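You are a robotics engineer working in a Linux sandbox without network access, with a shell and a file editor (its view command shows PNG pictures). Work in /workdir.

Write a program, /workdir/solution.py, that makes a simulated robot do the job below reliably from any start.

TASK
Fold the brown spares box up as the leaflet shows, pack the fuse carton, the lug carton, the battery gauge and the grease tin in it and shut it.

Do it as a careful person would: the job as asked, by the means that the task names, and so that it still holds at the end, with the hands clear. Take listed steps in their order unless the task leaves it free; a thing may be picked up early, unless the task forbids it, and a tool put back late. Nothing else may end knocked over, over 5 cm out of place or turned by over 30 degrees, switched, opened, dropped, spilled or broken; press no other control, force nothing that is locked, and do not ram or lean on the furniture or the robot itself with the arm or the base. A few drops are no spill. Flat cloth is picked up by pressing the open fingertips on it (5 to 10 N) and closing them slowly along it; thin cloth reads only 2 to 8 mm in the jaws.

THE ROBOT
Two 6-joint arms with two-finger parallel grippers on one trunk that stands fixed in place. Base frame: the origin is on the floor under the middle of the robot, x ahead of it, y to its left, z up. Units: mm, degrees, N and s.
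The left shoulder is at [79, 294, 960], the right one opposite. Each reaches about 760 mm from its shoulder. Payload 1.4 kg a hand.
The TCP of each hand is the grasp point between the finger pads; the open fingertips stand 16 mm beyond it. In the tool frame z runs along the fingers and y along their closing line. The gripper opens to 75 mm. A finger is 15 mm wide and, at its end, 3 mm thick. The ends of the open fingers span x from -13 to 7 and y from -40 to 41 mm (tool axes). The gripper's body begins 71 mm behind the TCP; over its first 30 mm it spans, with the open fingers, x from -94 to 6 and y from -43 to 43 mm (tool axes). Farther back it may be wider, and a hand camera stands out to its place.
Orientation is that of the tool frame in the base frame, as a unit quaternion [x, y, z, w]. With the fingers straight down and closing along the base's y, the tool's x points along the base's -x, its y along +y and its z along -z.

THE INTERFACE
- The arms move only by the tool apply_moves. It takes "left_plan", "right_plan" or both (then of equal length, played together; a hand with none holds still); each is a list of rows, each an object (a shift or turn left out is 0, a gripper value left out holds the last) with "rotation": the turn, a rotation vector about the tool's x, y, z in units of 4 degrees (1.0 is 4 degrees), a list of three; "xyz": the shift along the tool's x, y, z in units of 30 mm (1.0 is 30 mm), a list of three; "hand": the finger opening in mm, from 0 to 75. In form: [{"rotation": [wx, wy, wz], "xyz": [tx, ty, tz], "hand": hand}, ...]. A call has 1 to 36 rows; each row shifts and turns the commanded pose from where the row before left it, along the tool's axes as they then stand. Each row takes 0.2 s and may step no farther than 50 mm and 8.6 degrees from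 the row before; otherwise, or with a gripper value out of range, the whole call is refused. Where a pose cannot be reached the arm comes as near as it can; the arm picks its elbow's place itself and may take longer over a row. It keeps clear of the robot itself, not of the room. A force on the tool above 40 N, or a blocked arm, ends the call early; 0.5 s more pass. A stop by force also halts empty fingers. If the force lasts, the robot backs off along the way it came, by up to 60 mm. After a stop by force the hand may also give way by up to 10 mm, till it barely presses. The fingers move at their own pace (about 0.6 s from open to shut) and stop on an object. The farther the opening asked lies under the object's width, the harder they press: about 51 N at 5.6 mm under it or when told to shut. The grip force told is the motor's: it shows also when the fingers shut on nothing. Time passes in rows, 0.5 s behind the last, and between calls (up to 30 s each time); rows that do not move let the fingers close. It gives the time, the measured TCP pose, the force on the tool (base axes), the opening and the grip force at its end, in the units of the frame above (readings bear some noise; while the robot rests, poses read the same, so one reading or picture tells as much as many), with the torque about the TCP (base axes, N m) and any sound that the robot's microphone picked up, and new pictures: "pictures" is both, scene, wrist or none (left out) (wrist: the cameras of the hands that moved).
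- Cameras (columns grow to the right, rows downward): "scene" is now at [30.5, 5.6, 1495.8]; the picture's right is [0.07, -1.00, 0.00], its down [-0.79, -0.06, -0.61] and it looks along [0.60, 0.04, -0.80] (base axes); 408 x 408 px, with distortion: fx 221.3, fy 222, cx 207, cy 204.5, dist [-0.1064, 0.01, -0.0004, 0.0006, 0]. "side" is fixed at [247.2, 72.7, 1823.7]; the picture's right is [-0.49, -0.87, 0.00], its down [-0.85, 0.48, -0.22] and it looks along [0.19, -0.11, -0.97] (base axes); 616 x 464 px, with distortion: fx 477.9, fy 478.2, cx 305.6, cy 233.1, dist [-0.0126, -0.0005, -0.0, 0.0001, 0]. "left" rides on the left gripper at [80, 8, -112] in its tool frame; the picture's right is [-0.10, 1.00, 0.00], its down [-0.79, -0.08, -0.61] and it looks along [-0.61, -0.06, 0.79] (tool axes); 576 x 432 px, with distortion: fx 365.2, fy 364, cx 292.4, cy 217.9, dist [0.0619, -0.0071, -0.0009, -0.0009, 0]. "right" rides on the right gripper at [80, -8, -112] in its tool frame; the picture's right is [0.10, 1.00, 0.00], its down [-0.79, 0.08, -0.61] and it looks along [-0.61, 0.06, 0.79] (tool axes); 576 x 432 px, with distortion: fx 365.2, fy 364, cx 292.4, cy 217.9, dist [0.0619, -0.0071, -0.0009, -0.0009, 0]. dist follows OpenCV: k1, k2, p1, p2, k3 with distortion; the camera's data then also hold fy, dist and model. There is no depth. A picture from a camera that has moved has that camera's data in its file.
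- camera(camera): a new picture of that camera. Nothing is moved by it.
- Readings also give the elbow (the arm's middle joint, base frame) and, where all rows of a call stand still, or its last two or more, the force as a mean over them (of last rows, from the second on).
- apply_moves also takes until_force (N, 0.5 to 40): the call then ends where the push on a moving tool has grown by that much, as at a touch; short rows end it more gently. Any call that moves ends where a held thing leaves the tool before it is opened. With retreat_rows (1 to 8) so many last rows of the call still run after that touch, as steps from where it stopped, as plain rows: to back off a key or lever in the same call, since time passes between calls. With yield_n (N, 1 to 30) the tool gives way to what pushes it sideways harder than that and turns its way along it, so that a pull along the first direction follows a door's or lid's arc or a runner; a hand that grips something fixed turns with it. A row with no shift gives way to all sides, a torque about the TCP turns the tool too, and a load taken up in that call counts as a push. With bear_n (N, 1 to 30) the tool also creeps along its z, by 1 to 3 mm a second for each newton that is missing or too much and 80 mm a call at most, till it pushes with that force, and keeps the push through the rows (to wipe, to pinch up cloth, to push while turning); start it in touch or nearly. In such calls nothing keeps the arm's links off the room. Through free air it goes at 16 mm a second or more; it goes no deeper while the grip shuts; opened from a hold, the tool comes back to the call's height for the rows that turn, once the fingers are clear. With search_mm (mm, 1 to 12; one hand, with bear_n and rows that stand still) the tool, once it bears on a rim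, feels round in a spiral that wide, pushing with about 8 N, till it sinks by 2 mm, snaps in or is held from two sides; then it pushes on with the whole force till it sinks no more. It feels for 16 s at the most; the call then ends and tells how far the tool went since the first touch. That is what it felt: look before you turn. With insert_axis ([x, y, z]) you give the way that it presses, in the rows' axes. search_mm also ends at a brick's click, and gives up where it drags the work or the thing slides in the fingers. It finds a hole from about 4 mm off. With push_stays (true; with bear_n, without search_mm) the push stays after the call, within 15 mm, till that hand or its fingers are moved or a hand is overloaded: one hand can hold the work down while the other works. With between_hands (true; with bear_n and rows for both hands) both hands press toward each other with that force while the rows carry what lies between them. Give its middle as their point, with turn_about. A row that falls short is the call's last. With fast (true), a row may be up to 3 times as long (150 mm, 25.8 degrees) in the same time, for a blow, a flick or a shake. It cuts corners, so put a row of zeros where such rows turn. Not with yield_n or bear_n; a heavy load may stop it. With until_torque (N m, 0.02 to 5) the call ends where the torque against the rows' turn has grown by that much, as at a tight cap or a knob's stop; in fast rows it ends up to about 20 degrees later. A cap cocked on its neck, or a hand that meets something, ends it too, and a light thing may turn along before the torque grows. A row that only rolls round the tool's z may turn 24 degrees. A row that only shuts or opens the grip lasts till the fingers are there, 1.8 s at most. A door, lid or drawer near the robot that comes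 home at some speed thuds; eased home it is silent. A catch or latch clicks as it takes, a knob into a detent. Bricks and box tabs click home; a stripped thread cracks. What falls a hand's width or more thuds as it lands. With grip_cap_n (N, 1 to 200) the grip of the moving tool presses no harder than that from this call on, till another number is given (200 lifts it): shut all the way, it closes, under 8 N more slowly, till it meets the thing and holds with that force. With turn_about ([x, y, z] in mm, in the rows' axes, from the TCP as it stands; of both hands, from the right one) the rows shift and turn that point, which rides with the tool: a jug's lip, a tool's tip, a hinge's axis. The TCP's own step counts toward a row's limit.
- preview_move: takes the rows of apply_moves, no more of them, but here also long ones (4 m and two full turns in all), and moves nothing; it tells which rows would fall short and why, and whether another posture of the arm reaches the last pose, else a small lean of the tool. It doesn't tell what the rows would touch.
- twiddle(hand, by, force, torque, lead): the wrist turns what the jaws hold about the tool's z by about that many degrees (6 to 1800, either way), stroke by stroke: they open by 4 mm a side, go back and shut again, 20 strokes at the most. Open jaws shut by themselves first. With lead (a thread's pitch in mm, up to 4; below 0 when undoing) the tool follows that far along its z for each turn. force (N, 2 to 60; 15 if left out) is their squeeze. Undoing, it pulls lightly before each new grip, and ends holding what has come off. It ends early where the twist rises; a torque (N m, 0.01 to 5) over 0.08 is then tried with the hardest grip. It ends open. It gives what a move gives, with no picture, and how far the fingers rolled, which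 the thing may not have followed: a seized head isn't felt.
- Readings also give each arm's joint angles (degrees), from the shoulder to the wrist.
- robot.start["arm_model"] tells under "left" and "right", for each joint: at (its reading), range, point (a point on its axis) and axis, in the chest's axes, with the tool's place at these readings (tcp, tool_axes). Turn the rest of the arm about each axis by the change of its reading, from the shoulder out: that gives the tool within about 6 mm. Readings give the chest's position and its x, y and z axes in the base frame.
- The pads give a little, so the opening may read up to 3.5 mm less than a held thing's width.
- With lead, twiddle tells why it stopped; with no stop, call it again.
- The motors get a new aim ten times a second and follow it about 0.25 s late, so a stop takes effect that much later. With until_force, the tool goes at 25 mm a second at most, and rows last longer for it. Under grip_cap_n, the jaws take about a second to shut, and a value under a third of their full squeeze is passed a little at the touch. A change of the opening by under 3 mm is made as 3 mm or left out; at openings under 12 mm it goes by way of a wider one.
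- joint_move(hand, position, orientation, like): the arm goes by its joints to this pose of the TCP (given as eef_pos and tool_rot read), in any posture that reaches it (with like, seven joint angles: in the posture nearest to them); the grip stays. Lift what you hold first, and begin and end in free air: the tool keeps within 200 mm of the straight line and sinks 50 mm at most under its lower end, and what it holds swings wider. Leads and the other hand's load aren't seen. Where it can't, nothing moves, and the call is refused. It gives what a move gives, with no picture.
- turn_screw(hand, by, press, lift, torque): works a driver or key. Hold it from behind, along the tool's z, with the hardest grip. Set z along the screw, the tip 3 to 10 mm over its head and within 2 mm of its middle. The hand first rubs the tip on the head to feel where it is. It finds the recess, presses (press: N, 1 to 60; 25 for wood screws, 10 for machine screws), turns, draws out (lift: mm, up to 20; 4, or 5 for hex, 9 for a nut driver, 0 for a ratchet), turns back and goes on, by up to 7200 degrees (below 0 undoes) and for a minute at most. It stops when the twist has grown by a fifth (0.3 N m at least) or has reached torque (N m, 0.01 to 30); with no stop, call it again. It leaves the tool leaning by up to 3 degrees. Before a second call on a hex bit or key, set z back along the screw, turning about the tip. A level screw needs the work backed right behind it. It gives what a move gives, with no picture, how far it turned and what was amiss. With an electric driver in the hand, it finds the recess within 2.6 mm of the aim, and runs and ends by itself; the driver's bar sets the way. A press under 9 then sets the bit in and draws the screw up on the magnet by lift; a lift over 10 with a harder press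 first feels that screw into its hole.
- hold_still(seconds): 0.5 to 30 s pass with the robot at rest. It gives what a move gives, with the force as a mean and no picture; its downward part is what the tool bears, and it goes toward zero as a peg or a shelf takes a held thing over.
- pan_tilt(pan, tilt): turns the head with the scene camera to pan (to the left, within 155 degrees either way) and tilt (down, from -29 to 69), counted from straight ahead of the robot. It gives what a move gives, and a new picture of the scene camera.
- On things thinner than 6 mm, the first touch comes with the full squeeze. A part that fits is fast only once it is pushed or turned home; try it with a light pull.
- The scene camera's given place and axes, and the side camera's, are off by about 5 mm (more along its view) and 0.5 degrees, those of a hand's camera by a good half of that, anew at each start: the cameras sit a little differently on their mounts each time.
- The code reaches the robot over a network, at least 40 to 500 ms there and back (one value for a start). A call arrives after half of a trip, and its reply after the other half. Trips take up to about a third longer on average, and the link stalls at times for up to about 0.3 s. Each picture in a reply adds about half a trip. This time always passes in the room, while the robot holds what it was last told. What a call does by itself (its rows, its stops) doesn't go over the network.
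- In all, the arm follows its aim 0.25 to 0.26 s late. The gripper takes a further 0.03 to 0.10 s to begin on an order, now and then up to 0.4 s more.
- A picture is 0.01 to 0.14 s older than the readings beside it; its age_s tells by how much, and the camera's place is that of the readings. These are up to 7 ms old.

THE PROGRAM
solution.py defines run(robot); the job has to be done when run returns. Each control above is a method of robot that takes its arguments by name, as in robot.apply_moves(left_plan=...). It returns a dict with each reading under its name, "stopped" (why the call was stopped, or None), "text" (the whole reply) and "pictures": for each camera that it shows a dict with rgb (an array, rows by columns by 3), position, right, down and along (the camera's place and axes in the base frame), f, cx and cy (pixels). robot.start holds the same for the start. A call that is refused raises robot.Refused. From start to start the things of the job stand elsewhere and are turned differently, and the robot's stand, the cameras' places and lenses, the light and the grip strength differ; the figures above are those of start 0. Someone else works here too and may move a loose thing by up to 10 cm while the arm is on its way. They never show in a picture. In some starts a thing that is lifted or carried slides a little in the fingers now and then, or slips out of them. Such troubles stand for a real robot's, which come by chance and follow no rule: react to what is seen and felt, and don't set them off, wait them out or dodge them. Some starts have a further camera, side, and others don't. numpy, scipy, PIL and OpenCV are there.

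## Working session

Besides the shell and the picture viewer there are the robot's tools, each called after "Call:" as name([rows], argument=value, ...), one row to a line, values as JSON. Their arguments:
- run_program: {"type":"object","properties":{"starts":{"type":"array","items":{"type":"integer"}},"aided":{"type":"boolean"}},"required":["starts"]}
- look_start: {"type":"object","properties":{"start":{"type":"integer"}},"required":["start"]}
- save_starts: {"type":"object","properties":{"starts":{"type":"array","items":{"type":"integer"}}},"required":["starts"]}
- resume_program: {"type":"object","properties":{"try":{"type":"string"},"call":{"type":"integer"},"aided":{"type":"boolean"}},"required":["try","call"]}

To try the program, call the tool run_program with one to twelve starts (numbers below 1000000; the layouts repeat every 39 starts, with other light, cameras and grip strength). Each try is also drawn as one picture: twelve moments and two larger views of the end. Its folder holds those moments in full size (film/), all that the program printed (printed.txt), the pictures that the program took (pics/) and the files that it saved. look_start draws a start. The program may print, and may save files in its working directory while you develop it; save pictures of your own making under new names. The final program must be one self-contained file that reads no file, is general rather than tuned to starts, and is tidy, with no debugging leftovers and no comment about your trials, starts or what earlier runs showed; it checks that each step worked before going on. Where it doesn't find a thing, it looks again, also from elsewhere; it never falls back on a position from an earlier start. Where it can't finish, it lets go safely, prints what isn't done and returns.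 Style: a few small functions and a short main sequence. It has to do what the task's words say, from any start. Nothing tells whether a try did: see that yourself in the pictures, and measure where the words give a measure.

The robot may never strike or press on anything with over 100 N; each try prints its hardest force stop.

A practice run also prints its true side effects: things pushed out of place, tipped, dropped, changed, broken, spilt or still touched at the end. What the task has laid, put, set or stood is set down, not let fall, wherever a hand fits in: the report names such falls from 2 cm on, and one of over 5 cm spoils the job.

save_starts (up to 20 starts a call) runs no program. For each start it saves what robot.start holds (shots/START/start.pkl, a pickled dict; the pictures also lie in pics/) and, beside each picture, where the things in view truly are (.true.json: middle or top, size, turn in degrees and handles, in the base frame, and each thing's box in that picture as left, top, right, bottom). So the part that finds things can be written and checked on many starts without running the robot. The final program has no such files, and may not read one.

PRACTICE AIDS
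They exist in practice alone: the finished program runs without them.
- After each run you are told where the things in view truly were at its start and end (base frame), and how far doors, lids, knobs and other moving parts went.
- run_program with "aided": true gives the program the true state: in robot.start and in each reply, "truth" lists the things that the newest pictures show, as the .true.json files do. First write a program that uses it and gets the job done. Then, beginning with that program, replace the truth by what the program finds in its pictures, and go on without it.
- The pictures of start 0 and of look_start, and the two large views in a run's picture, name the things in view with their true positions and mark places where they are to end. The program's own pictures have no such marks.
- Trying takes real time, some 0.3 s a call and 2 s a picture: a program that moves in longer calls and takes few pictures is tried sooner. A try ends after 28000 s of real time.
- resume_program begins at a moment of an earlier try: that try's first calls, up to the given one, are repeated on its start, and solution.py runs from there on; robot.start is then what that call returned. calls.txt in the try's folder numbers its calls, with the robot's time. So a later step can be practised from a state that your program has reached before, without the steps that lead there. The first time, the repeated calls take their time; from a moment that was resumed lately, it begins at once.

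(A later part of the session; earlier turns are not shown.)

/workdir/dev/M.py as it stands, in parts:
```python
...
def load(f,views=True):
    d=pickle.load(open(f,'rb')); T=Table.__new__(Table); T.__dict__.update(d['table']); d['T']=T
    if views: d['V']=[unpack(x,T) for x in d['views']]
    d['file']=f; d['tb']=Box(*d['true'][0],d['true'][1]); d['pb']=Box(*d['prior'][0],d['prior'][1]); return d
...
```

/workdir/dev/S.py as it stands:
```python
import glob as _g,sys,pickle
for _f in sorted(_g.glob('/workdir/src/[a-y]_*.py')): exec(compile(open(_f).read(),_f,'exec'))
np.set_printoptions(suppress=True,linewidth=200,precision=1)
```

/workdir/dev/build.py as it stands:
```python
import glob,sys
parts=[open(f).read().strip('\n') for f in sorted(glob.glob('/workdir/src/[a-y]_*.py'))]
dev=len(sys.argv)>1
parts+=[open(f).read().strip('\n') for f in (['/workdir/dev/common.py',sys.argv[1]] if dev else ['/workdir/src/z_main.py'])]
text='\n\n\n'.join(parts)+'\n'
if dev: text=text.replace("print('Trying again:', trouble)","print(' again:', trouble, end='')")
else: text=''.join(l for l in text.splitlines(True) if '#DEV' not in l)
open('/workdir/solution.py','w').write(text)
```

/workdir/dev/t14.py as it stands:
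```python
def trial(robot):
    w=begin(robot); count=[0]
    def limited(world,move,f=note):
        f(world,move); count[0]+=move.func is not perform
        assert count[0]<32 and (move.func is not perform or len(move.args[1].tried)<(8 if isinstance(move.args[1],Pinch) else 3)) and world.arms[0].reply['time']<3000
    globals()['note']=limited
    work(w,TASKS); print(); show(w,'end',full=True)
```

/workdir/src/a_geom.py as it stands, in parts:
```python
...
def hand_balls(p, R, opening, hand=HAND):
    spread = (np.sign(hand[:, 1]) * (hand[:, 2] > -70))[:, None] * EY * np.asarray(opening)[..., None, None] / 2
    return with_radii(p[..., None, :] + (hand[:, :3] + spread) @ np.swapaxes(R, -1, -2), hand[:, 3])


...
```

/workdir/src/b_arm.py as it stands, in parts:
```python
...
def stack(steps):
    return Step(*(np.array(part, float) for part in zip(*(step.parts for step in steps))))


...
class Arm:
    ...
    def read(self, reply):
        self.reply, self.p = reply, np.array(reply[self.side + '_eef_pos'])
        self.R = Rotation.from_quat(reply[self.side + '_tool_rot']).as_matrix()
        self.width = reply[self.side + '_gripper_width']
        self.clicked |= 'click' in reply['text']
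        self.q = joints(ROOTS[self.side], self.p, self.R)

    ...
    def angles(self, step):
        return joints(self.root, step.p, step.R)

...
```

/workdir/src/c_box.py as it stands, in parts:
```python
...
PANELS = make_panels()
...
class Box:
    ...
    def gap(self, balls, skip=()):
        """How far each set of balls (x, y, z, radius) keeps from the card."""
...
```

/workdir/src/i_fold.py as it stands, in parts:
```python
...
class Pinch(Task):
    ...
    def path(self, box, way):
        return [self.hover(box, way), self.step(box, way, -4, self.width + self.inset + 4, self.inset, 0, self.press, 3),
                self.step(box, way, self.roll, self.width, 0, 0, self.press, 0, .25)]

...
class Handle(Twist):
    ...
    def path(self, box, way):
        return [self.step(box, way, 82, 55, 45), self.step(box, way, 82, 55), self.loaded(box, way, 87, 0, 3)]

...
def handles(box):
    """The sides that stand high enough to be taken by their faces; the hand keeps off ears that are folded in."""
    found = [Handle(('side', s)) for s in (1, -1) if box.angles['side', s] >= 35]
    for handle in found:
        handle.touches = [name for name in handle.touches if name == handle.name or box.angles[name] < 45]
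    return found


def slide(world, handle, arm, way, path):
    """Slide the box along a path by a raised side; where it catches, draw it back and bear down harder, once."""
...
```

```bash
cd /workdir && cat dev/d60.py; cat dev/off.py; cat dev/M.py; for s in 58 60 74 63; do echo "== $s"; dev/q 092 $s 230 | grep -v '^  ' ; done
```

```text
exec(open('off.py').read())
import re
for run,st in (('092',60),('092',58),('092',74),('092',63),('092',57),('092',62),('092',64),('092',65),('092',66),('092',67),('092',72)):
    for l in open('../runs/%s_start%d/printed.txt'%(run,st)):
        m=re.match(r'(\d+) t\d+ SLIDE (.) (-?1)',l)
        if not m: continue
        n=int(m[1]); s=int(m[3]); w=offline('%ss%d_%d'%(run,st,n)); box=w.box
        if box.angles['back ear',s]<45 and box.angles['front ear',s]<45: continue
        f=[f for f in sorted(glob.glob('../runs/%s_start%d/look_*.pkl'%(run,st))) if int(f[-8:-4])>n][0]
        d=pickle.load(open(f,'rb')); v=d['views'][0]; arm=w.arms['lr'.index(m[2])]
        Rt=v['R']@arm.camera[0].T; p=v['t']-Rt@arm.camera[1]
        h=Handle(('side',s)); k=np.argmin([norm(h.step(box,way,82,55,45).p-p)+norm(turn_of(h.step(box,way,82,55,45).R@Rt.T)) for _,way in h.ways]); way=h.ways[k][1]
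        tb=Box(*box.place,d['true'][1])
        g=[tb.gap(hand_balls(*h.step(box,way,a,55,b).parts[:3]),[x for x in PANELS if x!=e]) for e in(('back ear',s),('front ear',s)) for a,b in((82,45),(82,20),(82,0),(89,0))]
        print(st,n,m[2],s,np.hstack(way),'ears %.0f %.0f'%(tb.angles['back ear',s],tb.angles['front ear',s]),np.round(g),re.findall(r'[lr][bf]e=\d+',l.split('{')[0]))
exec(open('/workdir/dev/o1.py').read().split("if __name__")[0])
import glob
def offline(ck,survey=None):
    w=restore(Rb({}),ck)
    for a in w.arms: a.step=a.home
    if survey:
        d=pickle.load(open(survey,'rb')); w.box=Box(*d['found'][0],d['found'][1])
    free(w); return w
def last_survey(run): return [f for f in sorted(glob.glob('/workdir/runs/%s/look_*.pkl'%run)) if pickle.load(open(f,'rb'))['kind']=='survey'][-1]
exec(open('/workdir/dev/L.py').read())
def unpack(x,table=None):
    pic=dict(x['pic']); pic['rgb']=cv2.imdecode(pic['rgb'],1); v=View(pic,x['gains']); v.R,v.t=x['R'],x['t']; v.raw=pic['rgb']; v.gains=x['gains']; v.side=x['side']
    m=np.unpackbits(x['hidden'])[:v.brown.size].reshape(v.brown.shape)>0; v.brown[m]=np.nan
    if not x['side']: v.rgb[m]=np.nan
    if table: v.table_edge=table.edge
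    return v
def load(f,views=True):
    d=pickle.load(open(f,'rb')); T=Table.__new__(Table); T.__dict__.update(d['table']); d['T']=T
    if views: d['V']=[unpack(x,T) for x in d['views']]
    d['file']=f; d['tb']=Box(*d['true'][0],d['true'][1]); d['pb']=Box(*d['prior'][0],d['prior'][1]); return d
def surveys(pat): return [f for f in files(pat) if pickle.load(open(f,'rb'))['kind']=='survey']
def pict(v,box=None,k=1,crop=None):
    img=np.clip(v.raw*v.gains*1.3,0,255).astype(np.uint8); img[np.isnan(v.brown)]//=2; img=cv2.resize(img,None,fx=k,fy=k,interpolation=cv2.INTER_CUBIC)
    for b,c in zip(box or (),((0,255,0),(255,0,0))): draw(img,v,b,c,k)
    if crop:
        uv=v.pixels(box[0].corners())*k; c=((uv.min(0)+uv.max(0))/2).astype(int); u0=np.clip(c[0]-crop[0]//2,0,max(0,img.shape[1]-crop[0])); v0=np.clip(c[1]-crop[1]//2,0,max(0,img.shape[0]-crop[1])); img=img[v0:v0+crop[1],u0:u0+crop[0]]
    return img
SH={'inner':'iw','top':'wt','front':'fw',('front ear',1):'rfe',('front ear',-1):'lfe',('back ear',1):'rbe',('back ear',-1):'lbe',('side',1):'rs',('side',-1):'ls','back':'bw','lid':'lid','flap':'flap',('wing',1):'rw',('wing',-1):'lw','base':'base'}
== 58
 cal l 0.51 cal r 0.54 frame [0.3 5.5 0.6] edge 242.0 [443,35,-172]
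65 t167 ASIDE lug carton [320 576 0.] look_at [-2 2 -3.] 740.0 1.00 v5 []
81 t213 ASIDE battery gauge [ 352 -544 0.] look_at [ 0 -5 -0.] 740.0 0.92 v1 []
98 t256 TOW l [451 -4.] [-75 10.] L-2,0 [383,44,-172]
108 t279 P left side l [-24 1] L-3,1 w43>40 d-3>-2 [] {ls=15}
122 t307 P left side l [-24 1] L-3,2 w43>30 d1>-1 [380,41,-172 ls=18] {ls=25}
136 t337 P left side l [-24 1] L-1,1 w11>7 d-3>2 [375,43,-172 ls=32] {ls=67}
150 t367 F left side l [-118 30 15 -1] L-3,-1 [368,41,-172 lfe=-25 ls=66] {lbe=-25 ls=90}
165 t407 SLIDE l -1 [329 -51 -72.] L-3,-1 s21/3 s22/3 s20/3 s17/2 s16/2 s15/2 s14/2 s13/2 s13/2 s17/3 s16/3 s15/3 s15/2 [327,-54,-73 lbe=-25 ls=87]
190 t464 P right side r [ 0 -1] L-1,0 w50>42 d4>2 [rs=18]
204 t491 P right side r [24 -1] L-1,2 w44>35 d-0>-0 [rs=36]
218 t517 P right side r [-24 -1] L-1,1 w7>3 d-0>2 [rs=59]
232 t543 SLIDE r 1 [408 -3 2.] L-1,0 s11/3 s13/3 s5/1 s7/1 s7/1 s7/1 s7/0 s7/0 s7/0 s9/1 s13/1 [403,-2,1]
255 t598 F right side r [118 0 -30 1] L2,1 [392,1,5 rbe=-28] {rfe=-27 rs=90}
270 t640 F right front ear r [ 123 -105 65 1] [-60 170 3.] L1,0 L3,0 [rfe=-28 rs=89] {rfe=86}
292 t716 F right back ear l [123 105 -65 -1] [ -60 -100 3.] L0,3 L2,1 [rfe=85 rbe=84]
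314 t788 SLIDE r -1 [473 -40 21.] L0,4 s11/1 s11/1 s10/1 s10/1 s9/1 [470,-52,20]
331 t837 F left front ear r [-122 -112 -90 1] [ 60 170 3.] L2,1 L2,1 [lfe=86 ls=89]
354 t916 F left back ear r [-122 112 90 -1] [ 60 240 3.] L2,2 L1,2 [] {lbe=86}
376 t991 P top r [24 -1] L0,1 w60>43 d7>4 [474,-58,20 wt=13 lbe=85] {wt=9}
390 t1018 P top r [24 -1] L-1,1 w59>47 d8>4 [472,-52,20 wt=18]
404 t1045 P top r [24 -1] L-1,1 w57>45 d8>6 [471,-48,20 wt=27] {wt=23}
418 t1072 SLIDE r -1 [434 1 6.] L1,2 s12/2 s10/2 s11/1 s11/1 [430,-4,6]
434 t1119 rolling the front wall over r [ 0 -1 0] [-25 45 3.] L2,0 L0,-1
 442 0,27,1 in [-117 9.] out [-119 7.] cmd [-116 10.] lean25 w0.0 g39 F [0 0 1.] tab [-98 28.] z741 0
 444 90,46,7 in [30 73.] out [-20 62.] cmd [28 77.] lean12 w47.9 g0 F [-4 -3 1.] tab [45 84.] z741 0
 446 90,98,36 in [35 22.] out [-12 23.] cmd [31 26.] lean-1 w44.1 g0 F [1 0 6.] tab [42 14.] z741 0 ~
 451 90,98,57 in [25 16.] out [-7 23.] cmd [11 19.] lean-14 w29.7 g4 F [-3 -3 2.] tab [28 4.] z741 0
 453 90,60,120 in [11 21.] out [-0 21.] cmd [ 8 19.] lean2 w8.4 g33 F [4 2 3.] tab [6 4.] z741 0
 455 90,72,108 in [12 21.] out [-2 23.] cmd [ 9 17.] lean-8 w10.5 g43 F [-5 -9 7.] tab [6 2.] z742 1 *click
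 457 91,84,97 in [12 17.] out [-5 23.] cmd [ 8 19.] lean-17 w15.4 g50 F [ -4 -11 13.] tab [6 1.] z741 0
 459 90,84,97 in [13 17.] out [-6 23.] cmd [ 8 19.] lean-18 w16.1 g28 F [-3 -9 12.] tab [6 1.] z741 0
 461 90,84,97 in [13 16.] out [-6 23.] cmd [ 8 19.] lean-19 w17.1 g16 F [-3 -7 12.] tab [6 1.] z741 0
 463 90,82,97 in [11 7.] out [-25 21.] cmd [10 17.] lean-21 w35.3 g0 F [-0 2 -3.] tab [7 1.] z741 0
 465 90,82,97 in [11 70.] out [-27 71.] cmd [10 75.] lean-0 w35.3 g0 F [ 3 2 -1.] tab [7 1.] z741 0 [iw=97 wt=82 fw=90 rfe=90 lfe=90]
472 t1189 P right wing l [0 1] L3,1 w36>34 d-3>-3 [435,-4,8 rw=17] {rw=27}
486 t1217 P right wing l [15 1] L2,2 w36>34 d-1>-2 [rw=25] {e4,2,-0 rw=32}
500 t1242 P right wing l [-15 1] L3,2 w34>32 d0>0 [rw=29] {rw=34}
514 t1267 P left wing l [15 1] L1,0 w43>7 d10>4 [lw=13]
530 t1305 P left wing l [15 -1] L2,0 w38>28 d3>0 [lw=34]
544 t1332 P left wing l [ 0 -1] L2,-1 w12>5 d1>2 [lw=58]
558 t1359 P flap l [0 1] L2,1 w41>34 d2>1 [flap=20]
572 t1383 P flap l [-15 1] L2,2 w35>28 d0>1 [433,-1,8 flap=39]
586 t1408 F right wing l [111 211 0 -1] L2,2 [444,5,8 rw=93]
601 t1464 SLIDE l -1 [ 312 -153 -37.] L3,1? s9/2 s9/1 s9/2 s9/2 s9/2 s9/2 s9/2 s9/2 s8/2 s7/2 [304,-158,-37 lbe=76 ls=91]
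624 t1521 F left wing r [-111 211 15 -1] L0,1 [298,-155,-42 lw=88]
639 t1582 raising the lid l [ 0 287 30 -1] [45 -0 3.] L0,2 L1,1 [ls=89 bw=6 flap=46] {lid=20}
659 t1632 raising the back wall l [-25 1 15] [ 40 -22 3.] L1,1 L1,1? [300,-153,-43 rbe=91 lbe=79 bw=3 lid=24 flap=50] {rbe=86 lid=41}
676 t1677 raising the back wall l [-25 1 15] [ 40 -10 3.] L0,0 L0,0? [lbe=92 bw=6 lid=42] {rbe=86 lbe=76}
692 t1717 raising the back wall l [-25 1 15] [ 40 -22 3.] L0,0 L0,1 [lid=46] {rbe=86 lbe=76}
 if not advance(world, tasks):
 note(world, move) #DEV
AssertionError
== 60
 cal l 0.50 cal r 0.79 frame [-4.6 -2.6 -0.3] edge 222.0 [438,224,164]
65 t169 ASIDE fuse carton [288 608 60.] look_at [-1 2 2.] 740.0 1.00 v-0 []
81 t213 ASIDE lug carton [416 608 0.] look_at [ 0 2 -1.] 740.0 1.00 v4 []
97 t248 TOW l [422 179.] [-45 68.] L-1,-1 [401,282,164]
107 t267 P right side l [0 1] L0,0 w51>32 d6>3 [rs=15]
121 t298 P right side l [-24 1] L0,-2 w45>39 d2>-1 [rs=34]
135 t330 P right side l [0 1] L1,0 w31>10 d1>1 [396,284,164 rs=57]
149 t359 P left side l [ 0 -1] L0,1 w44>44 d-4>-2 [399,283,164 ls=18]
163 t392 P left side l [-24 -1] L0,0 w44>38 d-0>-1 [ls=36]
177 t424 P left side l [24 -1] L0,0 w29>3 d-1>-0 [ls=58]
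191 t456 F left side l [-118 -30 0 1] L0,1 [388,285,165 lfe=-22 lbe=-22 ls=88]
206 t501 SLIDE l -1 [429 189 15.] L-1,0 s13/1 s12/2 s12/2 s13/2 s12/2 s13/2 s13/2 s14/2 s13/2 s19/3 s19/3 s19/3 s18/3 s18/3 s17/3 s16/3 s6/1 s6/1 s6/1 s9/2 [430,192,15]
238 t573 F right side l [118 0 15 -1] L2,3 [422,189,15 rbe=-23 rs=88] {e0,4,-0 rfe=-23}
253 t612 F right back ear l [123 105 -65 -1] [ -60 -100 3.] L-1,3 L1,1 [rfe=-23 rbe=85]
275 t687 SLIDE l -1 [388 157 -1.] L1,2 s13/3 s13/3 s12/3 s12/3 [390,156,-1]
291 t732 F left front ear l [-123 -116 -105 1] [ 60 -100 3.] L0,2 L-1,0 [lfe=85]
313 t811 F left back ear l [-122 112 90 -1] [ -60 -100 3.] L-1,2 L0,1 [lbe=85] {lbe=91}
336 t892 SLIDE l 1 [433 240 164.] L2,2 s13/1 s12/2 s11/2 s11/1 s11/1 s9/1 s20/4 s20/3 s19/3 s18/3 s17/3 s15/3 s16/3 s17/3 s16/3 s17/3 s16/3 s15/3 s11/2 s8/2 s9/2 [435,248,164] {lbe=91}
369 t971 F right front ear l [ 123 -108 75 -1] [ -0 240 3.] L1,0 L0,0 [rfe=86] {rfe=106 lbe=91}
391 t1048 P top l [-24 1] L0,-1 w59>28 d7>4 [435,252,164 wt=8] {rfe=106 lbe=91}
405 t1074 P top l [-24 1] L1,-1 w59>48 d7>2 [434,247,165 wt=18 lfe=80] {rfe=106 lbe=91}
419 t1100 SLIDE l 1 [434 81 14.] L0,0 s13/2 s10/2 s10/2 s9/2 s10/2 s11/2 s12/2 s8/2 s11/2 s11/3 s10/2 s11/2 s14/2 s14/3 s13/2 s11/2 s12/2 s12/2 s12/2 s13/2 [432,80,14] {rfe=106 lbe=91}
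451 t1172 rolling the front wall over r [-25 -1 -15] [-25 45 3.] L-1,1 L-2,0
 459 0,18,1 in [-116 10.] out [-119 9.] cmd [-118 10.] lean24 w0.0 g40 F [0 1 2.] tab [-101 20.] z741 0
 461 90,42,11 in [26 70.] out [-24 60.] cmd [28 77.] lean11 w48.1 g1 F [-0 -1 4.] tab [45 84.] z741 0
 463 90,98,34 in [35 25.] out [-12 26.] cmd [32 26.] lean-1 w44.1 g0 F [-2 -2 6.] tab [43 15.] z741 0
 466 90,98,57 in [25 15.] out [-7 22.] cmd [12 19.] lean-12 w30.2 g3 F [-4 -4 1.] tab [27 4.] z741 0
 468 90,60,120 in [11 20.] out [-0 19.] cmd [10 19.] lean2 w8.7 g36 F [7 3 2.] tab [6 4.] z741 0
 470 90,69,111 in [10 21.] out [-3 23.] cmd [ 9 17.] lean-7 w10.1 g44 F [ -6 -10 5.] tab [6 3.] z742 1 *click
 472 91,82,99 in [12 18.] out [-6 23.] cmd [ 9 19.] lean-17 w15.4 g53 F [ -5 -12 13.] tab [6 1.] z741 0
 474 90,82,98 in [12 18.] out [-6 23.] cmd [ 9 19.] lean-17 w15.9 g29 F [ -3 -10 12.] tab [6 1.] z741 0
 476 90,82,98 in [12 17.] out [-7 23.] cmd [ 9 19.] lean-18 w16.8 g18 F [-2 -7 13.] tab [6 1.] z741 0
 478 90,81,98 in [11 11.] out [-24 24.] cmd [11 17.] lean-20 w34.8 g0 F [ 1 1 -1.] tab [7 1.] z741 0
 480 90,81,98 in [12 72.] out [-26 72.] cmd [11 75.] lean-0 w34.8 g0 F [ 3 2 -2.] tab [7 1.] z741 0 [iw=98 wt=81 fw=90 rfe=90 lfe=90 rs=90 ls=91] {lbe=91}
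486 t1238 P right wing l [0 1] L3,0 w39>6 d1>-2 [rw=3] {lbe=91}
500 t1264 P right wing l [15 1] L2,1 w36>35 d-1>2 [431,78,16 rw=21] {lbe=91}
514 t1292 P right wing l [-15 1] L2,1 w35>31 d1>0 [rw=39] {lbe=91}
528 t1317 P left wing l [-15 -1] L2,0 w42>35 d3>-2 [lw=18] {lbe=91 lw=13}
542 t1344 P left wing l [ 0 -1] L1,0 w37>31 d-0>-1 [lw=36] {lbe=91 lw=33}
556 t1370 P left wing l [-15 -1] L2,0 w23>2 d3>1 [426,79,15 lw=61] {lbe=91}
570 t1394 P flap l [0 1] L1,1 w39>35 d-0>0 [flap=24] {lbe=91}
584 t1420 P flap l [-15 1] L1,0 w35>29 d-2>-2 [flap=40] {lbe=91 flap=35}
598 t1447 F right wing l [111 181 0 -1] L2,0 [422,85,15 rw=90] {lbe=91}
613 t1503 SLIDE l 1 [492 287 150.] L1,3 s16/2 s20/3 s20/3 s20/3 s21/3 s22/3 s21/4 s20/3 s19/3 s6/1 s16/3 s16/2 s15/2 s15/2 s12/2 s12/2 s11/2 s11/1 s10/1 [492,296,149] {e2,-3,1 lbe=91 rs=95}
644 t1576 F left wing r [-111 241 -15 1] L1,0 [464,307,153] {lbe=91 rs=95 lw=93}
659 t1637 SLIDE l 1 [394 182 199.] L0,-2 s4/1 s3/1 s5/1 s6/1 s7/1 s8/1 s8/1 s7/1 [395,182,-162 rbe=32 lw=92] {rbe=88 lbe=91}
679 t1693 raising the lid r [ 0 287 -45 1] [-45 0 3.] L2,1 L1,0 [] {rbe=88 lbe=91 rs=94 bw=14 lid=16 flap=53 rw=96}
701 t1754 raising the back wall r [ 25 -1 -15] [ 0 -10 3.] L1,0? L3,-1 [397,179,-161 lid=34 flap=46 rw=87] {rbe=88 lbe=91 rs=94 bw=7 flap=53 rw=95}
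718 t1796 raising the back wall r [ 0 -1 -15] [ 40 -10 3.] L1,0 L4,2 [rbe=36 lid=38 rw=85] {rbe=88 lbe=91 rs=94 rw=94}
734 t1838 raising the back wall r [ 0 -1 -15] [-40 -22 3.] L2,0 L5,2 [rbe=43 lbe=92 lid=42] {rbe=88 rs=94 lid=51}
 if not advance(world, tasks):
 note(world, move) #DEV
AssertionError
== 74
 cal l 0.81 cal r 0.48 frame [ 0.9 -4.6 -0.6] edge 378.0 [506,91,-174]
63 t170 ASIDE fuse carton [448 480 0.] look_at [-1 5 -1.] 740.0 1.00 v1 []
79 t213 ASIDE lug carton [544 416 90.] look_at [-1 2 -2.] 740.0 1.00 v-0 []
95 t249 TOW l [503 136.] [-86 36.] r [ 528 -133.] [45 84.] L-1,1 L0,-1 [458,143,-152]
111 t291 TOW r [454 86.] [ -14 -431.] L1,-1 [431,-220,-135]
122 t330 P left side r [0 1] L-2,1 w41>38 d-4>-4 [429,-224,-135 ls=18]
136 t361 P left side r [-24 1] L-2,2 w44>32 d1>-2 [ls=38] {ls=35}
150 t391 F left side r [-118 0 15 -1] L-1,1 [436,-224,-134 ls=90] {lfe=-25 lbe=-24}
165 t433 SLIDE l -1 [ 444 -83 -178.] L-3,1 s18/3 s19/3 s18/3 s19/3 s20/3 s21/4 s22/4 s22/4 [441,-85,-178 lfe=-25 lbe=-25] {lfe=-19}
185 t480 SLIDE r -1 [ 484 77 -299.] L-1,2 s11/1 s11/1 s11/2 s12/2 s12/2 s12/2 s11/2 s16/2 s20/3 s20/3 s18/3 s18/3 s17/3 s18/3 s17/3 s17/3 s17/3 [485,77,62 lfe=-18 ls=87]
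214 t536 P right side l [-24 1] L1,0 w43>40 d-1>0 [476,63,61 rs=18]
228 t568 P right side l [-24 1] L1,1 w44>33 d2>2 [rs=38]
242 t598 F right side l [118 0 15 -1] L1,1 [479,59,61 rbe=-24 rs=89] {rfe=-20}
257 t639 F left front ear r [-123 -116 -105 1] [ 60 110 3.] L0,0 L0,2 [rfe=-23] {lfe=101}
279 t718 SLIDE l 1 [ 470 41 -345.] L2,0? s16/3 s16/2 s16/2 s14/2 s26/5 s26/5 s25/5 [465,34,16 lfe=85 ls=89] {lfe=101}
299 t759 F right back ear l [123 108 -75 -1] [ -60 -100 3.] L-1,2 L2,0 [rbe=85 rs=86] {lfe=101}
321 t837 F left back ear r [-123 116 105 -1] [ 60 240 3.] L0,2 L0,3 [lbe=85 rs=88] {lfe=101}
343 t917 SLIDE l 1 [ 450 10 -362.] L1,2 s19/3 s19/4 s19/4 [445,9,-2] {lfe=101 rbe=65}
358 t952 F right back ear l [123 108 -75 -1] [ 0 -100 3.] L0,1 L1,0 [rbe=64] {lfe=101 rbe=87}
379 t1022 SLIDE r 1 [ 450 -58 -362.] L1,0 s24/4 s23/4 s24/4 [452,-48,-3 rfe=-17 rbe=85] {lfe=101}
394 t1057 SLIDE r 1 [ 439 -23 -378.] L1,0 s23/4 s23/4 s24/4 [439,-14,-18 rs=85] {lfe=101}
409 t1095 F right front ear r [ 123 -108 75 1] [-60 110 3.] L0,-1 L0,0 [rfe=84] {lfe=101}
431 t1171 SLIDE r 1 [ 434 -35 -363.] L0,1 s24/4 s25/5 s26/5 [431,-24,-3 rs=87] {lfe=101}
446 t1207 P top r [24 -1] L1,1 w60>43 d8>5 [431,-31,-3 wt=12] {lfe=101}
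460 t1236 P top r [24 -1] L1,1 w58>48 d7>4 [432,-28,-3 wt=19 rfe=79] {lfe=101}
474 t1262 rolling the front wall over r [ 0 -1 0] [ 0 45 3.] L1,-3 L0,-1
 482 0,19,1 in [-119 9.] out [-121 8.] cmd [-118 10.] lean25 w0.0 g39 F [ 0 -1 1.] tab [-101 21.] z741 0
 484 90,43,10 in [29 73.] out [-21 62.] cmd [26 77.] lean12 w48.0 g0 F [-3 -2 3.] tab [44 84.] z741 0
 486 91,98,34 in [35 24.] out [-12 25.] cmd [30 26.] lean-1 w44.1 g1 F [-1 1 6.] tab [44 15.] z741 0 ~
 491 90,98,54 in [25 18.] out [-7 25.] cmd [10 19.] lean-13 w29.7 g4 F [-3 -5 2.] tab [30 5.] z741 0
 493 90,60,120 in [10 23.] out [-2 23.] cmd [ 7 19.] lean2 w8.7 g38 F [4 2 2.] tab [6 4.] z741 0
 495 90,70,110 in [10 22.] out [-3 24.] cmd [ 7 17.] lean-7 w10.2 g46 F [-3 -7 6.] tab [6 3.] z741 0 *click
 497 91,82,98 in [11 20.] out [-6 26.] cmd [ 6 20.] lean-18 w15.0 g51 F [ -2 -10 13.] tab [6 1.] z741 0
 499 90,82,98 in [11 20.] out [-7 26.] cmd [ 6 20.] lean-18 w15.6 g28 F [-2 -7 13.] tab [6 1.] z741 0
 501 90,82,98 in [11 20.] out [-7 26.] cmd [ 6 20.] lean-19 w16.2 g17 F [-2 -6 12.] tab [6 1.] z741 0
 503 90,82,98 in [10 11.] out [-26 24.] cmd [ 8 17.] lean-20 w35.4 g1 F [ 4 3 -1.] tab [7 1.] z741 0
 505 90,82,98 in [ 8 74.] out [-31 74.] cmd [ 8 75.] lean-0 w35.1 g0 F [3 2 0.] tab [7 1.] z741 0 [433,-25,-2 iw=98 wt=82 fw=90 rfe=90 lfe=90 rs=91]
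512 t1340 P flap l [0 1] L0,0 w43>14 d6>2 [432,-29,-2]
526 t1368 P flap l [-15 1] L0,1 w39>35 d2>3 [431,-32,-2 flap=18]
540 t1395 P flap l [15 1] L0,1 w36>26 d1>1 [flap=40]
554 t1423 SLIDE l 1 [ 506 26 -333.] L3,2 s16/2 s17/3 s17/2 s17/3 s17/3 s17/3 [504,29,28 rbe=60] {rbe=70}
572 t1465 P right wing l [0 1] L1,2 w34>33 d-3>-2 [rs=89 rw=17] {rbe=70 rw=23}
586 t1496 P right wing l [-15 1] L1,2 w36>28 d2>1 [rw=38] {rbe=70 rw=42}
600 t1524 F right wing l [111 181 0 -1] L1,1 [511,35,29 rw=91] {rbe=70}
616 t1585 SLIDE r -1 [ 445 15 -196.] L2,3 s15/3 s15/3 s17/3 s18/3 s19/3 s20/3 s18/3 s19/3 s20/3 s15/3 s15/3 s14/2 s14/3 s14/2 s13/3 s14/3 s15/3 [445,17,164] {rbe=70}
645 t1650 F right back ear r [122 112 -90 1] [ -0 170 3.] L1,2 L2,1 !!656 the right forearm leant on something, up to 7 N [rbe=85 ls=92]
666 t1728 P left wing r [ 0 -1] L0,2 w38>35 d0>-2 [lw=19] {lw=22}
680 t1759 P left wing r [15 -1] L0,2 w34>28 d-0>-1 [lw=40]
694 t1788 SLIDE r -1 [ 493 -41 -196.] L2,0? s22/4 s24/4 s25/4 s24/4 [495,-27,164]
711 t1829 F left wing r [-111 211 -15 1] L0,1 [497,-29,165 ls=89 lw=92]
726 t1889 raising the lid r [-30 287 -45 1] [45 -0 3.] L-2,0 L-2,0 [lbe=87 bw=20 flap=47]
746 t1946 raising the back wall r [ 0 -1 0] [ 0 -10 3.] L0,0? L0,0 [rbe=90 lbe=90 bw=40 lid=7] {lbe=83}
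763 t1997 packing the lug carton l [ 0 -30] look_at [-2 1 -2.] 740.0 0.83 L-4,0 v-3 v-2 v3 packed [2 1 1.] 0.83 [] {lbe=83}
786 t2058 ASIDE grease tin [ 448 -384 0.] look_at [2 2 0.] 732.0 0.95 v-1 [] {lbe=83}
802 t2099 packing the grease tin r [180 -15] look_at [0 3 0.] 736.0 0.88 L0,0 v-0 v-0 v2 packed [2 2 0.] 0.49 [] {lbe=83}
825 t2154 SLIDE l 1 [ 483 -20 -184.] L-2,0 s11/2 s12/3 [478,-8,177] {lbe=83}
839 t2188 packing the fuse carton l [ 0 -30] look_at [-4 6 1.] 740.0 0.96 L-4,1 v-2 v-1 v2 packed [-4 3 0.] 0.81 [] {lbe=83}
862 t2244 packing the battery gauge r [270 -30] look_at [-8 0 8.] 740.0 0.71 L0,2? v-2 v-1 v-2 packed [ 3 -4 3.] 0.47 [] {lbe=83}
886 t2298 shutting the lid r [ 0 -1 0] [ 32 -24 22.] L0,2 L0,3 L-1,1
 900 bw90 lid29 flap46 box [ 1 -1.] -0 A [ 45 104.] B [-114 126.] edge [-33 184.] [121 63.] L-1,0
 903 bw90 lid42 flap46 box [ 1 -0.] -0 A [34 95.] B [-114 126.] edge [-59 157.] [134 62.] L-2,0
 906 bw90 lid58 flap46 box [ 2 -0.] -0 A [24 80.] B [-113 127.] edge [-84 114.] [150 61.]
 909 bw90 lid59 flap61 box [ 2 -0.] -0 A [23 80.] B [-86 75.] edge [-81 103.] [-1 4 2 -1 -1 3.]
 911 bw90 lid59 flap75 box [ 2 -0.] -0 A [23 80.] B [-80 67.] edge [-75 95.] [-2 3 1 -1 -1 4.]
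 913 bw90 lid59 flap95 box [ 2 -0.] -0 A [22 80.] B [-68 63.] edge [-64 88.] [-2 -3 0 -1 -0 5.]
 915 bw90 lid58 flap106 box [ 2 -0.] -0 A [23 80.] B [-60 62.] edge [-57 87.] [-2 -4 -3 -1 0 4.]
 917 bw89 lid93 flap87 box [ 2 -0.] -0 A [19 47.] B [-48 59.] edge [-66 4.] [ -0 -16 -0 2 -11 4.]
 921 bw88 lid95 flap85 box [ 2 -0.] -0 A [19 47.] B [-115 124.] edge [-66 3.] [183 58.] [bw=88 lid=95 flap=85] {lbe=83}
 end[478,-8,177 iw=98 wt=82 fw=90 rfe=90 lfe=90 rbe=90 lbe=89 rs=90 ls=90 bw=88 lid=95 flap=85 rw=91 lw=92]
== 63
 cal l 0.74 cal r 0.71 frame [-6.8 -2.1 0.2] edge 314.0 [506,231,175]
64 t188 ASIDE battery gauge [ 384 -352 0.] look_at [-1 -6 0.] 732.0 0.95 v3 []
80 t234 TOW l [503 275.] [-122 -59.] r [479 6.] [ 16 -35.] L1,1 L2,1 [467,204,-174]
96 t279 TOW l [454 249.] [-86 -46.] r [482 -20.] [-18 -29.] L1,0 L3,0 [430,181,-169]
112 t324 P left side l [-24 1] L-1,1 w45>41 d-1>-2 [429,177,-168 ls=18] {e4,2,-1}
126 t356 P left side l [-24 1] L0,1 w44>36 d-1>-1 [426,176,-168 ls=37] {e4,2,-1}
140 t388 F left side l [-118 0 15 -1] L0,-1 [437,174,-168 lfe=-27 ls=90] {lbe=-27}
155 t431 SLIDE l -1 [401 69 236.] L0,-1 s22/4 s22/4 s22/4 s20/4 s19/3 s19/3 s18/3 s17/3 [407,69,-124 lbe=-28 ls=87]
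175 t480 P right side l [-24 -1] L1,1 w46>44 d0>0 [405,66,-124] {rs=15}
189 t514 P right side l [-24 -1] L1,1 w44>37 d-1>-2 [rs=17] {rs=36}
203 t548 F right side l [118 0 -15 1] L1,-3 [405,55,-124 rbe=-23 rs=36] {rfe=-22 rs=91}
218 t593 F right back ear r [ 123 116 -105 1] [ -60 -100 3.] L0,0 L3,-1 [rfe=-23 rbe=85 rs=89]
240 t675 SLIDE l -1 [418 37 346.] L-1,-1 s14/1 s16/2 s14/3 s14/3 s15/3 s16/3 s12/2 s12/2 s12/2 s11/2 s10/2 s11/2 s11/2 s11/2 [423,46,-14]
266 t738 F left front ear l [-123 -116 -105 1] [ 60 -100 3.] L-2,-1 L-2,-3 [ls=85] {lfe=83}
290 t832 F left back ear l [-123 108 75 -1] [ 0 -100 3.] L-3,0 L0,1 [lfe=85 lbe=85]
313 t918 ASIDE grease tin [ 480 -352 0.] look_at [-3 2 0.] 728.0 0.95 v3 []
329 t973 SLIDE r 1 [385 0 362.] L-1,-2 s24/4 s24/5 s23/4 s24/5 [392,11,1]
345 t1012 F right front ear r [ 123 -108 75 1] [ -0 170 3.] L-2,0 L-1,-1 [rs=86] {rfe=85 rs=93}
367 t1091 SLIDE l 1 [384 -33 361.] L-3,0? s17/2 s11/1 s13/2 [386,-37,2 rfe=85 rs=90] {rbe=90}
383 t1138 P top r [24 -1] L-6,-1 w57>36 d6>4 [387,-32,1 wt=4 rs=86] {e-5,-2,-0 rbe=90}
397 t1168 P top r [24 -1] L-6,-2 w56>30 d4>3 [wt=8] {e-4,-2,-1 rbe=90}
411 t1197 P top r [24 -1] L-6,-2 w55>47 d5>2 [iw=2 wt=16 rfe=82] {e-5,-2,-0 rbe=90}
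425 t1226 rolling the front wall over r [ 0 -1 0] [ 0 45 3.] L-2,0 L-5,-3
 433 0,16,2 in [-121 13.] out [-124 11.] cmd [-120 10.] lean25 w0.0 g40 F [-0 1 1.] tab [-102 18.] z741 0
 435 91,39,11 in [22 70.] out [-28 61.] cmd [26 77.] lean10 w48.1 g0 F [-2 -2 4.] tab [43 86.] z741 0
 437 91,98,26 in [38 26.] out [-9 27.] cmd [29 26.] lean-1 w44.0 g0 F [-4 -2 4.] tab [48 21.] z741 0 ~
 442 91,98,50 in [24 20.] out [-8 28.] cmd [ 9 19.] lean-13 w29.4 g3 F [-3 -4 2.] tab [33 6.] z741 0
 444 90,63,117 in [ 9 27.] out [-3 26.] cmd [ 7 19.] lean2 w8.6 g44 F [2 3 3.] tab [6 3.] z741 0
 446 90,74,107 in [ 9 26.] out [-4 28.] cmd [ 7 17.] lean-8 w10.0 g53 F [-6 -9 7.] tab [6 2.] z741 0 *click
 448 91,80,100 in [10 24.] out [-7 30.] cmd [ 7 24.] lean-19 w14.3 g57 F [ -4 -10 12.] tab [6 2.] z741 0
 450 90,80,100 in [10 24.] out [-7 30.] cmd [ 7 24.] lean-20 w15.1 g27 F [-2 -7 13.] tab [6 2.] z741 0
 452 90,80,100 in [10 23.] out [-7 30.] cmd [ 7 24.] lean-20 w15.7 g15 F [-2 -6 12.] tab [6 2.] z741 0
 454 90,80,99 in [ 9 18.] out [-27 31.] cmd [ 9 17.] lean-20 w35.1 g0 F [ 3 2 -1.] tab [7 2.] z741 0
 456 90,80,99 in [12 75.] out [-26 75.] cmd [ 9 75.] lean0 w35.1 g0 F [ 2 2 -0.] tab [7 2.] z741 0 [iw=99 wt=80 fw=90 rfe=90 lfe=90 rs=91 ls=91] {rbe=90}
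463 t1305 P right wing l [0 1] L-1,1 w36>0 d-4>-5 [] {rbe=90}
477 t1336 P right wing l [15 1] L-1,1 w38>12 d-2>-5 [385,-32,3] {e-4,-1,-1 rbe=90}
491 t1368 P right wing l [-15 1] L-2,2 w36>0 d-3>-5 [rw=10] {e-4,0,-0 rbe=90}
505 t1400 P right wing l [0 1] L-2,2 w38>34 d-1>-3 [rw=32] {e-4,-0,-1 rbe=90}
519 t1431 P flap l [0 1] L-3,1 w43>34 d5>2 [389,-43,4 flap=19] {e-4,0,-1 rbe=90}
533 t1459 P flap l [-15 1] L-4,1 w36>26 d1>0 [flap=40] {rbe=90}
547 t1488 F right wing l [111 211 0 -1] L-2,1 [403,-38,4 rw=94] {rbe=90}
562 t1549 SLIDE l 1 [586 22 424.] L-1,3 s17/2 s19/2 s17/2 s16/3 s15/3 s14/2 s12/2 s11/1 s11/1 s10/1 s11/1 [597,20,64] {rbe=95 rs=96}
585 t1608 P left wing l [ 0 -1] L-2,0 w36>15 d-3>-5 [] {rbe=95 rs=96}
599 t1642 P left wing l [-15 -1] L-2,0 w36>14 d-3>-5 [] {rbe=95 rs=96}
613 t1675 P left wing l [-15 -1] L-3,0 w38>15 d-2>-5 [595,17,65] {rbe=95 rs=96}
627 t1708 P left wing l [ 0 -1] L-3,0 w34>6 d-4>-5 [] {rbe=95 rs=96 rw=99}
641 t1742 P left wing l [ 0 -1] L-2,0 w39>13 d-1>-5 [] {rbe=95 rs=96}
655 t1774 P left wing l [-15 -1] L-2,-1 w36>34 d-3>-2 [599,13,64 lw=2] {rbe=95 rs=96 lw=16}
669 t1809 P left wing l [ 0 -1] L-2,0 w34>28 d-2>-1 [lw=20] {rbe=95 rs=96 rw=99 lw=37}
683 t1842 F left wing l [-111 211 -15 1] L-2,1 [596,1,64 lw=40] {rbe=95 rs=96 rw=101 lw=88}
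698 t1904 raising the lid r [ 0 287 45 -1] [45 30 3.] L-1,1 L1,2 !!708 right hand out of reach, : row 15 (row 15: the arm would meet the other arm; short by 7.0 mm and 2.0 degrees) again: a move was cut short: out of reach !!
 if not advance(world, tasks):
 task.do(world, arm, task.ways[k][1], hold)
 arm.go(*(self.raised(box, way, angle) for angle in np.linspace(6, 66, 11)), pace=10)
 stop = send(plans, pace > 48)
 raise Trouble('a move was cut short: ' + ended)
<run_path>.Trouble: a move was cut short: out of reach
During handling of the above exception, another exception occurred:
 arm.go(*route(world, arm, goal, wide), pace=32 - .5 * wide)
 stop = send(plans, pace > 48)
 raise Trouble('a move was cut short: ' + ended)
<run_path>.Trouble: a move was cut short: out of reach
```

```bash
cd /workdir/dev && export OMP_NUM_THREADS=1 && time python3 d60.py; cat o1.py | head -70
```

```text
60 336 l 1 [117.5   0.   15.   -1. ] ears 85 -22 [63. 62. 62. 61. 84. 71. 59. 61.] []
60 419 l 1 [117.5   0.   30.   -1. ] ears 85 86 [49. 49. 49. 47. 93. 78. 67. 68.] []
60 613 l 1 [117.5   0.   30.   -1. ] ears 84 90 [49. 49. 49. 48. 92. 77. 66. 66.] []
60 659 l 1 [117.5  30.   15.    1. ] ears 84 90 [ 32.  19.   9.   6. 114. 105. 100. 100.] ['rbe=32']
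58 418 r -1 [-117.5    0.     0.    -1. ] ears 85 86 [69. 54. 39. 36. 75. 71. 70. 70.] []
58 601 l -1 [-117.5   30.   -45.     1. ] ears 85 90 [ 13.  12.  12.  10. 131. 112.  98.  98.] ['lbe=76']
74 343 l 1 [117.5  30.   45.   -1. ] ears 85 -23 [ 12.  11.  11.   9. 133. 115. 101. 102.] []
74 379 r 1 [117.5 -30.  -45.    1. ] ears 85 -23 [132. 114. 100. 100.  24.  24.  25.  27.] ['rbe=85']
74 394 r 1 [117.5 -30.  -45.    1. ] ears 85 -17 [132. 114. 100. 100.  26.  26.  24.  26.] []
74 431 r 1 [117.5   0.  -45.    1. ] ears 85 84 [102.  84.  70.  70.  33.  32.  32.  30.] []
74 554 l 1 [117.5  30.   45.   -1. ] ears 85 90 [ 13.  12.  12.  10. 131. 112.  98.  98.] ['rbe=60']
74 616 r -1 [-117.5    0.   -30.     1. ] ears 85 90 [49. 49. 49. 48. 92. 77. 66. 66.] []
74 694 r -1 [-117.5    0.   -45.     1. ] ears 85 90 [ 34.  33.  33.  31. 101.  82.  68.  68.] []
74 825 l 1 [117.5 -30.    0.    1. ] ears 90 90 [92. 71. 52. 49. 47. 39. 38. 38.] []
63 329 r 1 [117.5   0.  -45.    1. ] ears 85 -23 [103.  84.  70.  70.  38.  18.   2.   7.] []
63 367 l 1 [117.5   0.   45.   -1. ] ears 85 85 [ 33.  32.  32.  31. 102.  84.  70.  70.] ['rfe=85']
63 562 l 1 [117.5  30.   30.   -1. ] ears 85 90 [ 25.  24.  24.  22. 121. 107.  96.  96.] []
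57 484 r -1 [-117.5    0.   -30.     1. ] ears 85 90 [49. 49. 49. 48. 92. 77. 66. 66.] []
57 557 l -1 [-117.5    0.     0.     1. ] ears 85 90 [75. 71. 70. 71. 68. 54. 39. 37.] []
62 254 l 1 [117.5   0.   30.   -1. ] ears 84 85 [49. 49. 49. 48. 93. 78. 67. 68.] ['rbe=84']
62 292 l 1 [117.5   0.   30.   -1. ] ears 84 85 [49. 49. 49. 47. 93. 79. 68. 68.] []
62 522 l 1 [117.5 -30.   15.   -1. ] ears 84 90 [91. 76. 56. 55. 54. 39. 28. 27.] []
62 569 l 1 [117.5   0.    0.    1. ] ears 84 90 [69. 55. 40. 38. 74. 69. 68. 68.] []
64 305 l 1 [117.5   0.   45.   -1. ] ears 85 86 [ 33.  32.  32.  30. 102.  84.  70.  70.] []
64 532 l 1 [117.5 -30.   45.   -1. ] ears 85 90 [54. 38. 20. 20. 72. 52. 38. 38.] []
64 603 r -1 [-117.5    0.   -30.     1. ] ears 85 90 [49. 49. 49. 48. 92. 77. 66. 66.] []
65 468 l 1 [117.5   0.   30.   -1. ] ears 84 90 [49. 49. 49. 48. 92. 77. 66. 66.] []
65 489 r -1 [-117.5    0.   -30.     1. ] ears 85 90 [49. 49. 49. 47. 92. 77. 66. 66.] []
66 269 r 1 [117.5   0.  -45.    1. ] ears 85 84 [102.  84.  70.  70.  33.  32.  32.  31.] []
66 409 l 1 [117.5   0.   45.   -1. ] ears 85 78 [ 32.  31.  31.  29. 104.  86.  72.  73.] []
66 549 l 1 [117.5 -30.   45.   -1. ] ears 85 90 [53. 38. 20. 20. 72. 52. 38. 38.] []
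66 628 l -1 [-117.5  -30.   -30.     1. ] ears 85 90 [75. 52. 32. 31. 63. 47. 36. 36.] []
67 309 r -1 [-117.5  -30.   -30.     1. ] ears 87 84 [73. 51. 31. 30. 65. 49. 39. 39.] []
67 587 r 1 [117.5  30.   45.   -1. ] ears 84 90 [ 13.  12.  12.  10. 131. 112.  98.  98.] []
67 644 l -1 [-117.5    0.     0.    -1. ] ears 87 90 [68. 54. 39. 37. 74. 69. 68. 68.] ['rbe=85']
72 526 l 1 [117.5 -30.   30.   -1. ] ears 85 90 [75. 52. 32. 31. 63. 47. 36. 36.] []
72 585 r -1 [-117.5    0.   -45.     1. ] ears 85 90 [ 33.  32.  33.  31. 101.  82.  68.  68.] []
# offline dry run of the planner on the saved layouts
exec(open('S.py').read()); import u,time
exec(open('common.py').read())
class Rb:
    def __init__(s,st): s.start={**st,'text':''}
SHAKE=None
def make(s):
    st=u.start(s); w=World(Rb(st)); pic=st['pictures']['scene']; v=View(pic,white_balance(pic))
    for a in w.arms:
        B=a.balls(a.pose()); B[-6:,3]=55; v.hide(B); a.step=a.home
        if SHAKE: a.root=ROOTS[a.side]+SHAKE.normal(size=3)*(13,6,2)-5*EX; a.offset=SHAKE.normal(size=6)*(.6,.6,.4,2.5,2,3)+(0,-.9,-.6,0,0,0)
    w.table=Table(v); tr=u.truth(s); tb=tr['brown spares box']; w.box=Box(*tb['centre'][:2],tb['yaw'])
    w.items={n:Item(n,*tr[n]['centre'][:2],tr[n]['yaw']) for n in ITEM_NAMES if n in tr}; return w
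def effect(t,way,rng=np.random.default_rng(0)):
    if isinstance(t,Pinch): return {t.name:t.goal+5}
    if isinstance(t,Wall):
        return {t.name:rng.uniform(88,94),**({(e,t.name[1]):-30 for e in('front ear','back ear')} if t.name[0]=='side' else {})}
    if isinstance(t,Ear): return {t.name:rng.uniform(81,92)}
    if isinstance(t,Roll): return dict(front=90,top=81,inner=98)
    if isinstance(t,Lift): return dict(back=19,flap=46)
    if isinstance(t,Shut): return dict(back=88,lid=92,flap=87)
    if isinstance(t,Raise): return dict(back=40,lid=7)
    t.world.packed.add(t.name); del t.world.items[t.name]; return {}
def free(w):
    g=GRID.reshape(-1,3); ok=(w.box.gap(with_radii(g,48)[:,None])>0)&(abs(g[:,1])<480)&(g[:,0]>np.where(abs(g[:,1])>350,max(400,w.table.edge+58),w.table.edge+58))&w.table.before_leaflet(g+60*EX)
    w.free=ok.reshape(GRID.shape[:2])
def towend(b,g):
    P=np.array([x[1].tip() for x in g]); Q=P+[x[2] for x in g]; d=0
    if len(g)>1: d=wrap(np.degrees(np.arctan2(*(Q[1]-Q[0])[1::-1])-np.arctan2(*(P[1]-P[0])[1::-1])))*.85
    return (Q.mean(0)+turned(d*EZ)@(b.t-P.mean(0)))*(1,1,0)+(b.yaw+d)*EZ
def dry(s):
    globals()['SHAKE']=np.random.default_rng(s); w=make(s%39); log=[]; t0=time.time(); rng=np.random.default_rng(s); nd=0; tasks=all_tasks(w)
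    try:
        for it in range(N):
            P=unfinished(w,tasks)
            if not P: break
            free(w); m=next(filter(None,moves(w,P)),None)
            if not m: raise Trouble(str(P[0]))
            f,a=m.func,m.args
            if f is perform:
                t=a[1]; way=t.ways[a[3]][1]; log.append({Raise:'U',Pack:'K'}.get(type(t),type(t).__name__[0]) if not(isinstance(t,Ear) and way[2]*t.s*t.f<0) else 'e'); w.box=w.box.bent(effect(t,way))
            elif f is set_aside: w.items[a[3].name]=a[3]; log.append('(%s %d,%d)'%(a[3].name[:3],a[3].x,a[3].y))
            elif f is tow and a[1][1].tip()[2]>TABLE+10:
                it=min(w.items.values(),key=lambda i:norm(i.place[:2]-a[1][1].tip()[:2])); w.items[it.name]=Item(it.name,*(it.place+a[1][2])); log.append('(TOW %s %d,%d)'%(it.name[:3],it.x,it.y))
            else:
                nd+=1; p=a[-1][-1] if f is slide else towend(w.box,a[1:]); log.append(('T'*(len(a)-1) if f is tow else '.')+('[%d,%d,%d]'%tuple(p) if V else ''))
                w.box=w.box.moved(*(p+rng.normal(size=3)*(4,4,1.5)))
        else: log.append('LOOP')
    except Trouble as e: log.append(' FAIL '+str(e)[:30])
    globals()['W']=w
    print(s,'e%d'%w.table.edge,'%.0fs'%(time.time()-t0),'nd%d'%nd,''.join(log),flush=True)
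N=int(os.environ.get("N",50)); V=len(sys.argv)<5
if __name__=='__main__':
    for s in map(int,sys.argv[1:]): dry(s)
real	0m6.919s
user	0m6.600s
sys	0m0.277s
```

```bash
cd /workdir && python3 - <<'E'
import sys; sys.path.insert(0,'/workdir/dev'); from ed import *
sub('i_fold.py','''    for handle in found:
        handle.touches = [name for name in handle.touches if name == handle.name or box.angles[name] < 45]
    return found
''','''    for handle in found:
        others = [name for name in PANELS if PANELS[name][0] != handle.name or box.angles[name] < 45]
        handle.ways = [(cost, way) for cost, way in handle.ways
                       if box.gap(hand_balls(*stack(handle.path(box, way)).parts[:3]), others).min() > 18]
    return found
''')
E
python3 dev/build.py dev/t14.py; cd dev; cat L.py S.py | head -40; cat > d61.py <<'E'
exec(open('M.py').read())
import glob
rows=[]
for f in sorted(glob.glob('../runs/09[0-2]_start*/look_*.pkl')+glob.glob('../runs/08[5-9]_start*/look_*.pkl')):
    d=pickle.load(open(f,'rb'))
    if d['kind']!='survey': continue
    for n in d['before']:
        if n[0]=='back ear' and d['true'][1].get(n,0)>20: rows.append((d['doing'][:5],round(d['true'][1][n]),round(d['found'][1][n])))
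for k in ('DO fo','SLIDE'):
    r=np.array([x[1:] for x in rows if x[0]==k]); print(k,len(r)); print(sorted(map(tuple,r[(r[:,1]<83)|(r[:,0]<83)].tolist()))); print(np.percentile(r[:,1],[1,5,10,25,50,75,90,99]))
E
OMP_NUM_THREADS=1 python3 d61.py
```

```text
exec(open('/workdir/dev/S.py').read()); import glob,time
def load(f):
    d=pickle.load(open(f,'rb')); pic=dict(d['pic']); pic['rgb']=cv2.imdecode(pic['rgb'],1); v=View(pic,d['gains']); v.R,v.t=d['R'],d['t']
    v.brown[np.unpackbits(d['hidden'])[:v.brown.size].reshape(v.brown.shape)>0]=np.nan
    d['raw']=pic['rgb']; d['view']=v; d['file']=f; d['tb']=Box(*d['true'][0],d['true'][1]); d['pb']=Box(*d['prior'][0],d['prior'][1]); return d
def files(pat): return sorted(glob.glob('/workdir/runs/%s/look_*.pkl'%pat))
def draw(img,v,box,col,k=1):
    for n in PANELS:
        o=box.outline(n); P=np.concatenate([np.linspace(a,b,12) for a,b in zip(o,np.roll(o,-1,0))]); ok=(P-v.t)@v.R[:,2]>20; uv=v.pixels(P)*k
        for i in range(len(P)-1):
            if ok[i] and ok[i+1]: cv2.line(img,tuple((uv[i]*16).astype(int).tolist()),tuple((uv[i+1]*16).astype(int).tolist()),col,1,cv2.LINE_AA,4)
def sheet(ims,cols,name='/tmp/m.png'):
    h,w=max(i.shape[0] for i in ims),max(i.shape[1] for i in ims); ims=[np.pad(i,((0,h-i.shape[0]),(0,w-i.shape[1]),(0,0))) for i in ims]
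    ims+=[0*ims[0]]*(-len(ims)%cols); cv2.imwrite(name,np.vstack([np.hstack(ims[i:i+cols]) for i in range(0,len(ims),cols)])[...,::-1])
def marks(d,v,g,reach=3,k=1):
    img=np.clip(d['raw']*d['gains']*1.3,0,255).astype(np.uint8); img=cv2.resize(img,None,fx=k,fy=k,interpolation=cv2.INTER_CUBIC); e=Edges(v,g,reach); P=g.edges()[0]; c,o=g.contours(v.t,v.table_edge)
    for m,col in ((c,(255,0,0)),(o,(255,0,255))):
        for u_,w_ in v.pixels(P[m&((P-v.t)@v.R[:,2]>30)]): cv2.circle(img,(int((u_+.5)*k),int((w_+.5)*k)),1,col,-1)
    for (u_,w_),wt in zip(e.seen,e.weight): cv2.circle(img,(int((u_+.5)*k),int((w_+.5)*k)),1,(0,255,0) if wt==1 else (0,255,255),-1)
    return img
import glob as _g,sys,pickle
for _f in sorted(_g.glob('/workdir/src/[a-y]_*.py')): exec(compile(open(_f).read(),_f,'exec'))
np.set_printoptions(suppress=True,linewidth=200,precision=1)
DO fo 24
[(64, 87)]
[83.  83.3 85.3 86.  87.  87.  89.1 91.8]
SLIDE 38
[(32, 88), (60, 70), (76, 76), (84, 78), (85, 65), (85, 82), (85, 82), (87, 82)]
[66.8 75.1 80.8 85.  87.  88.  90.  93.5]
```

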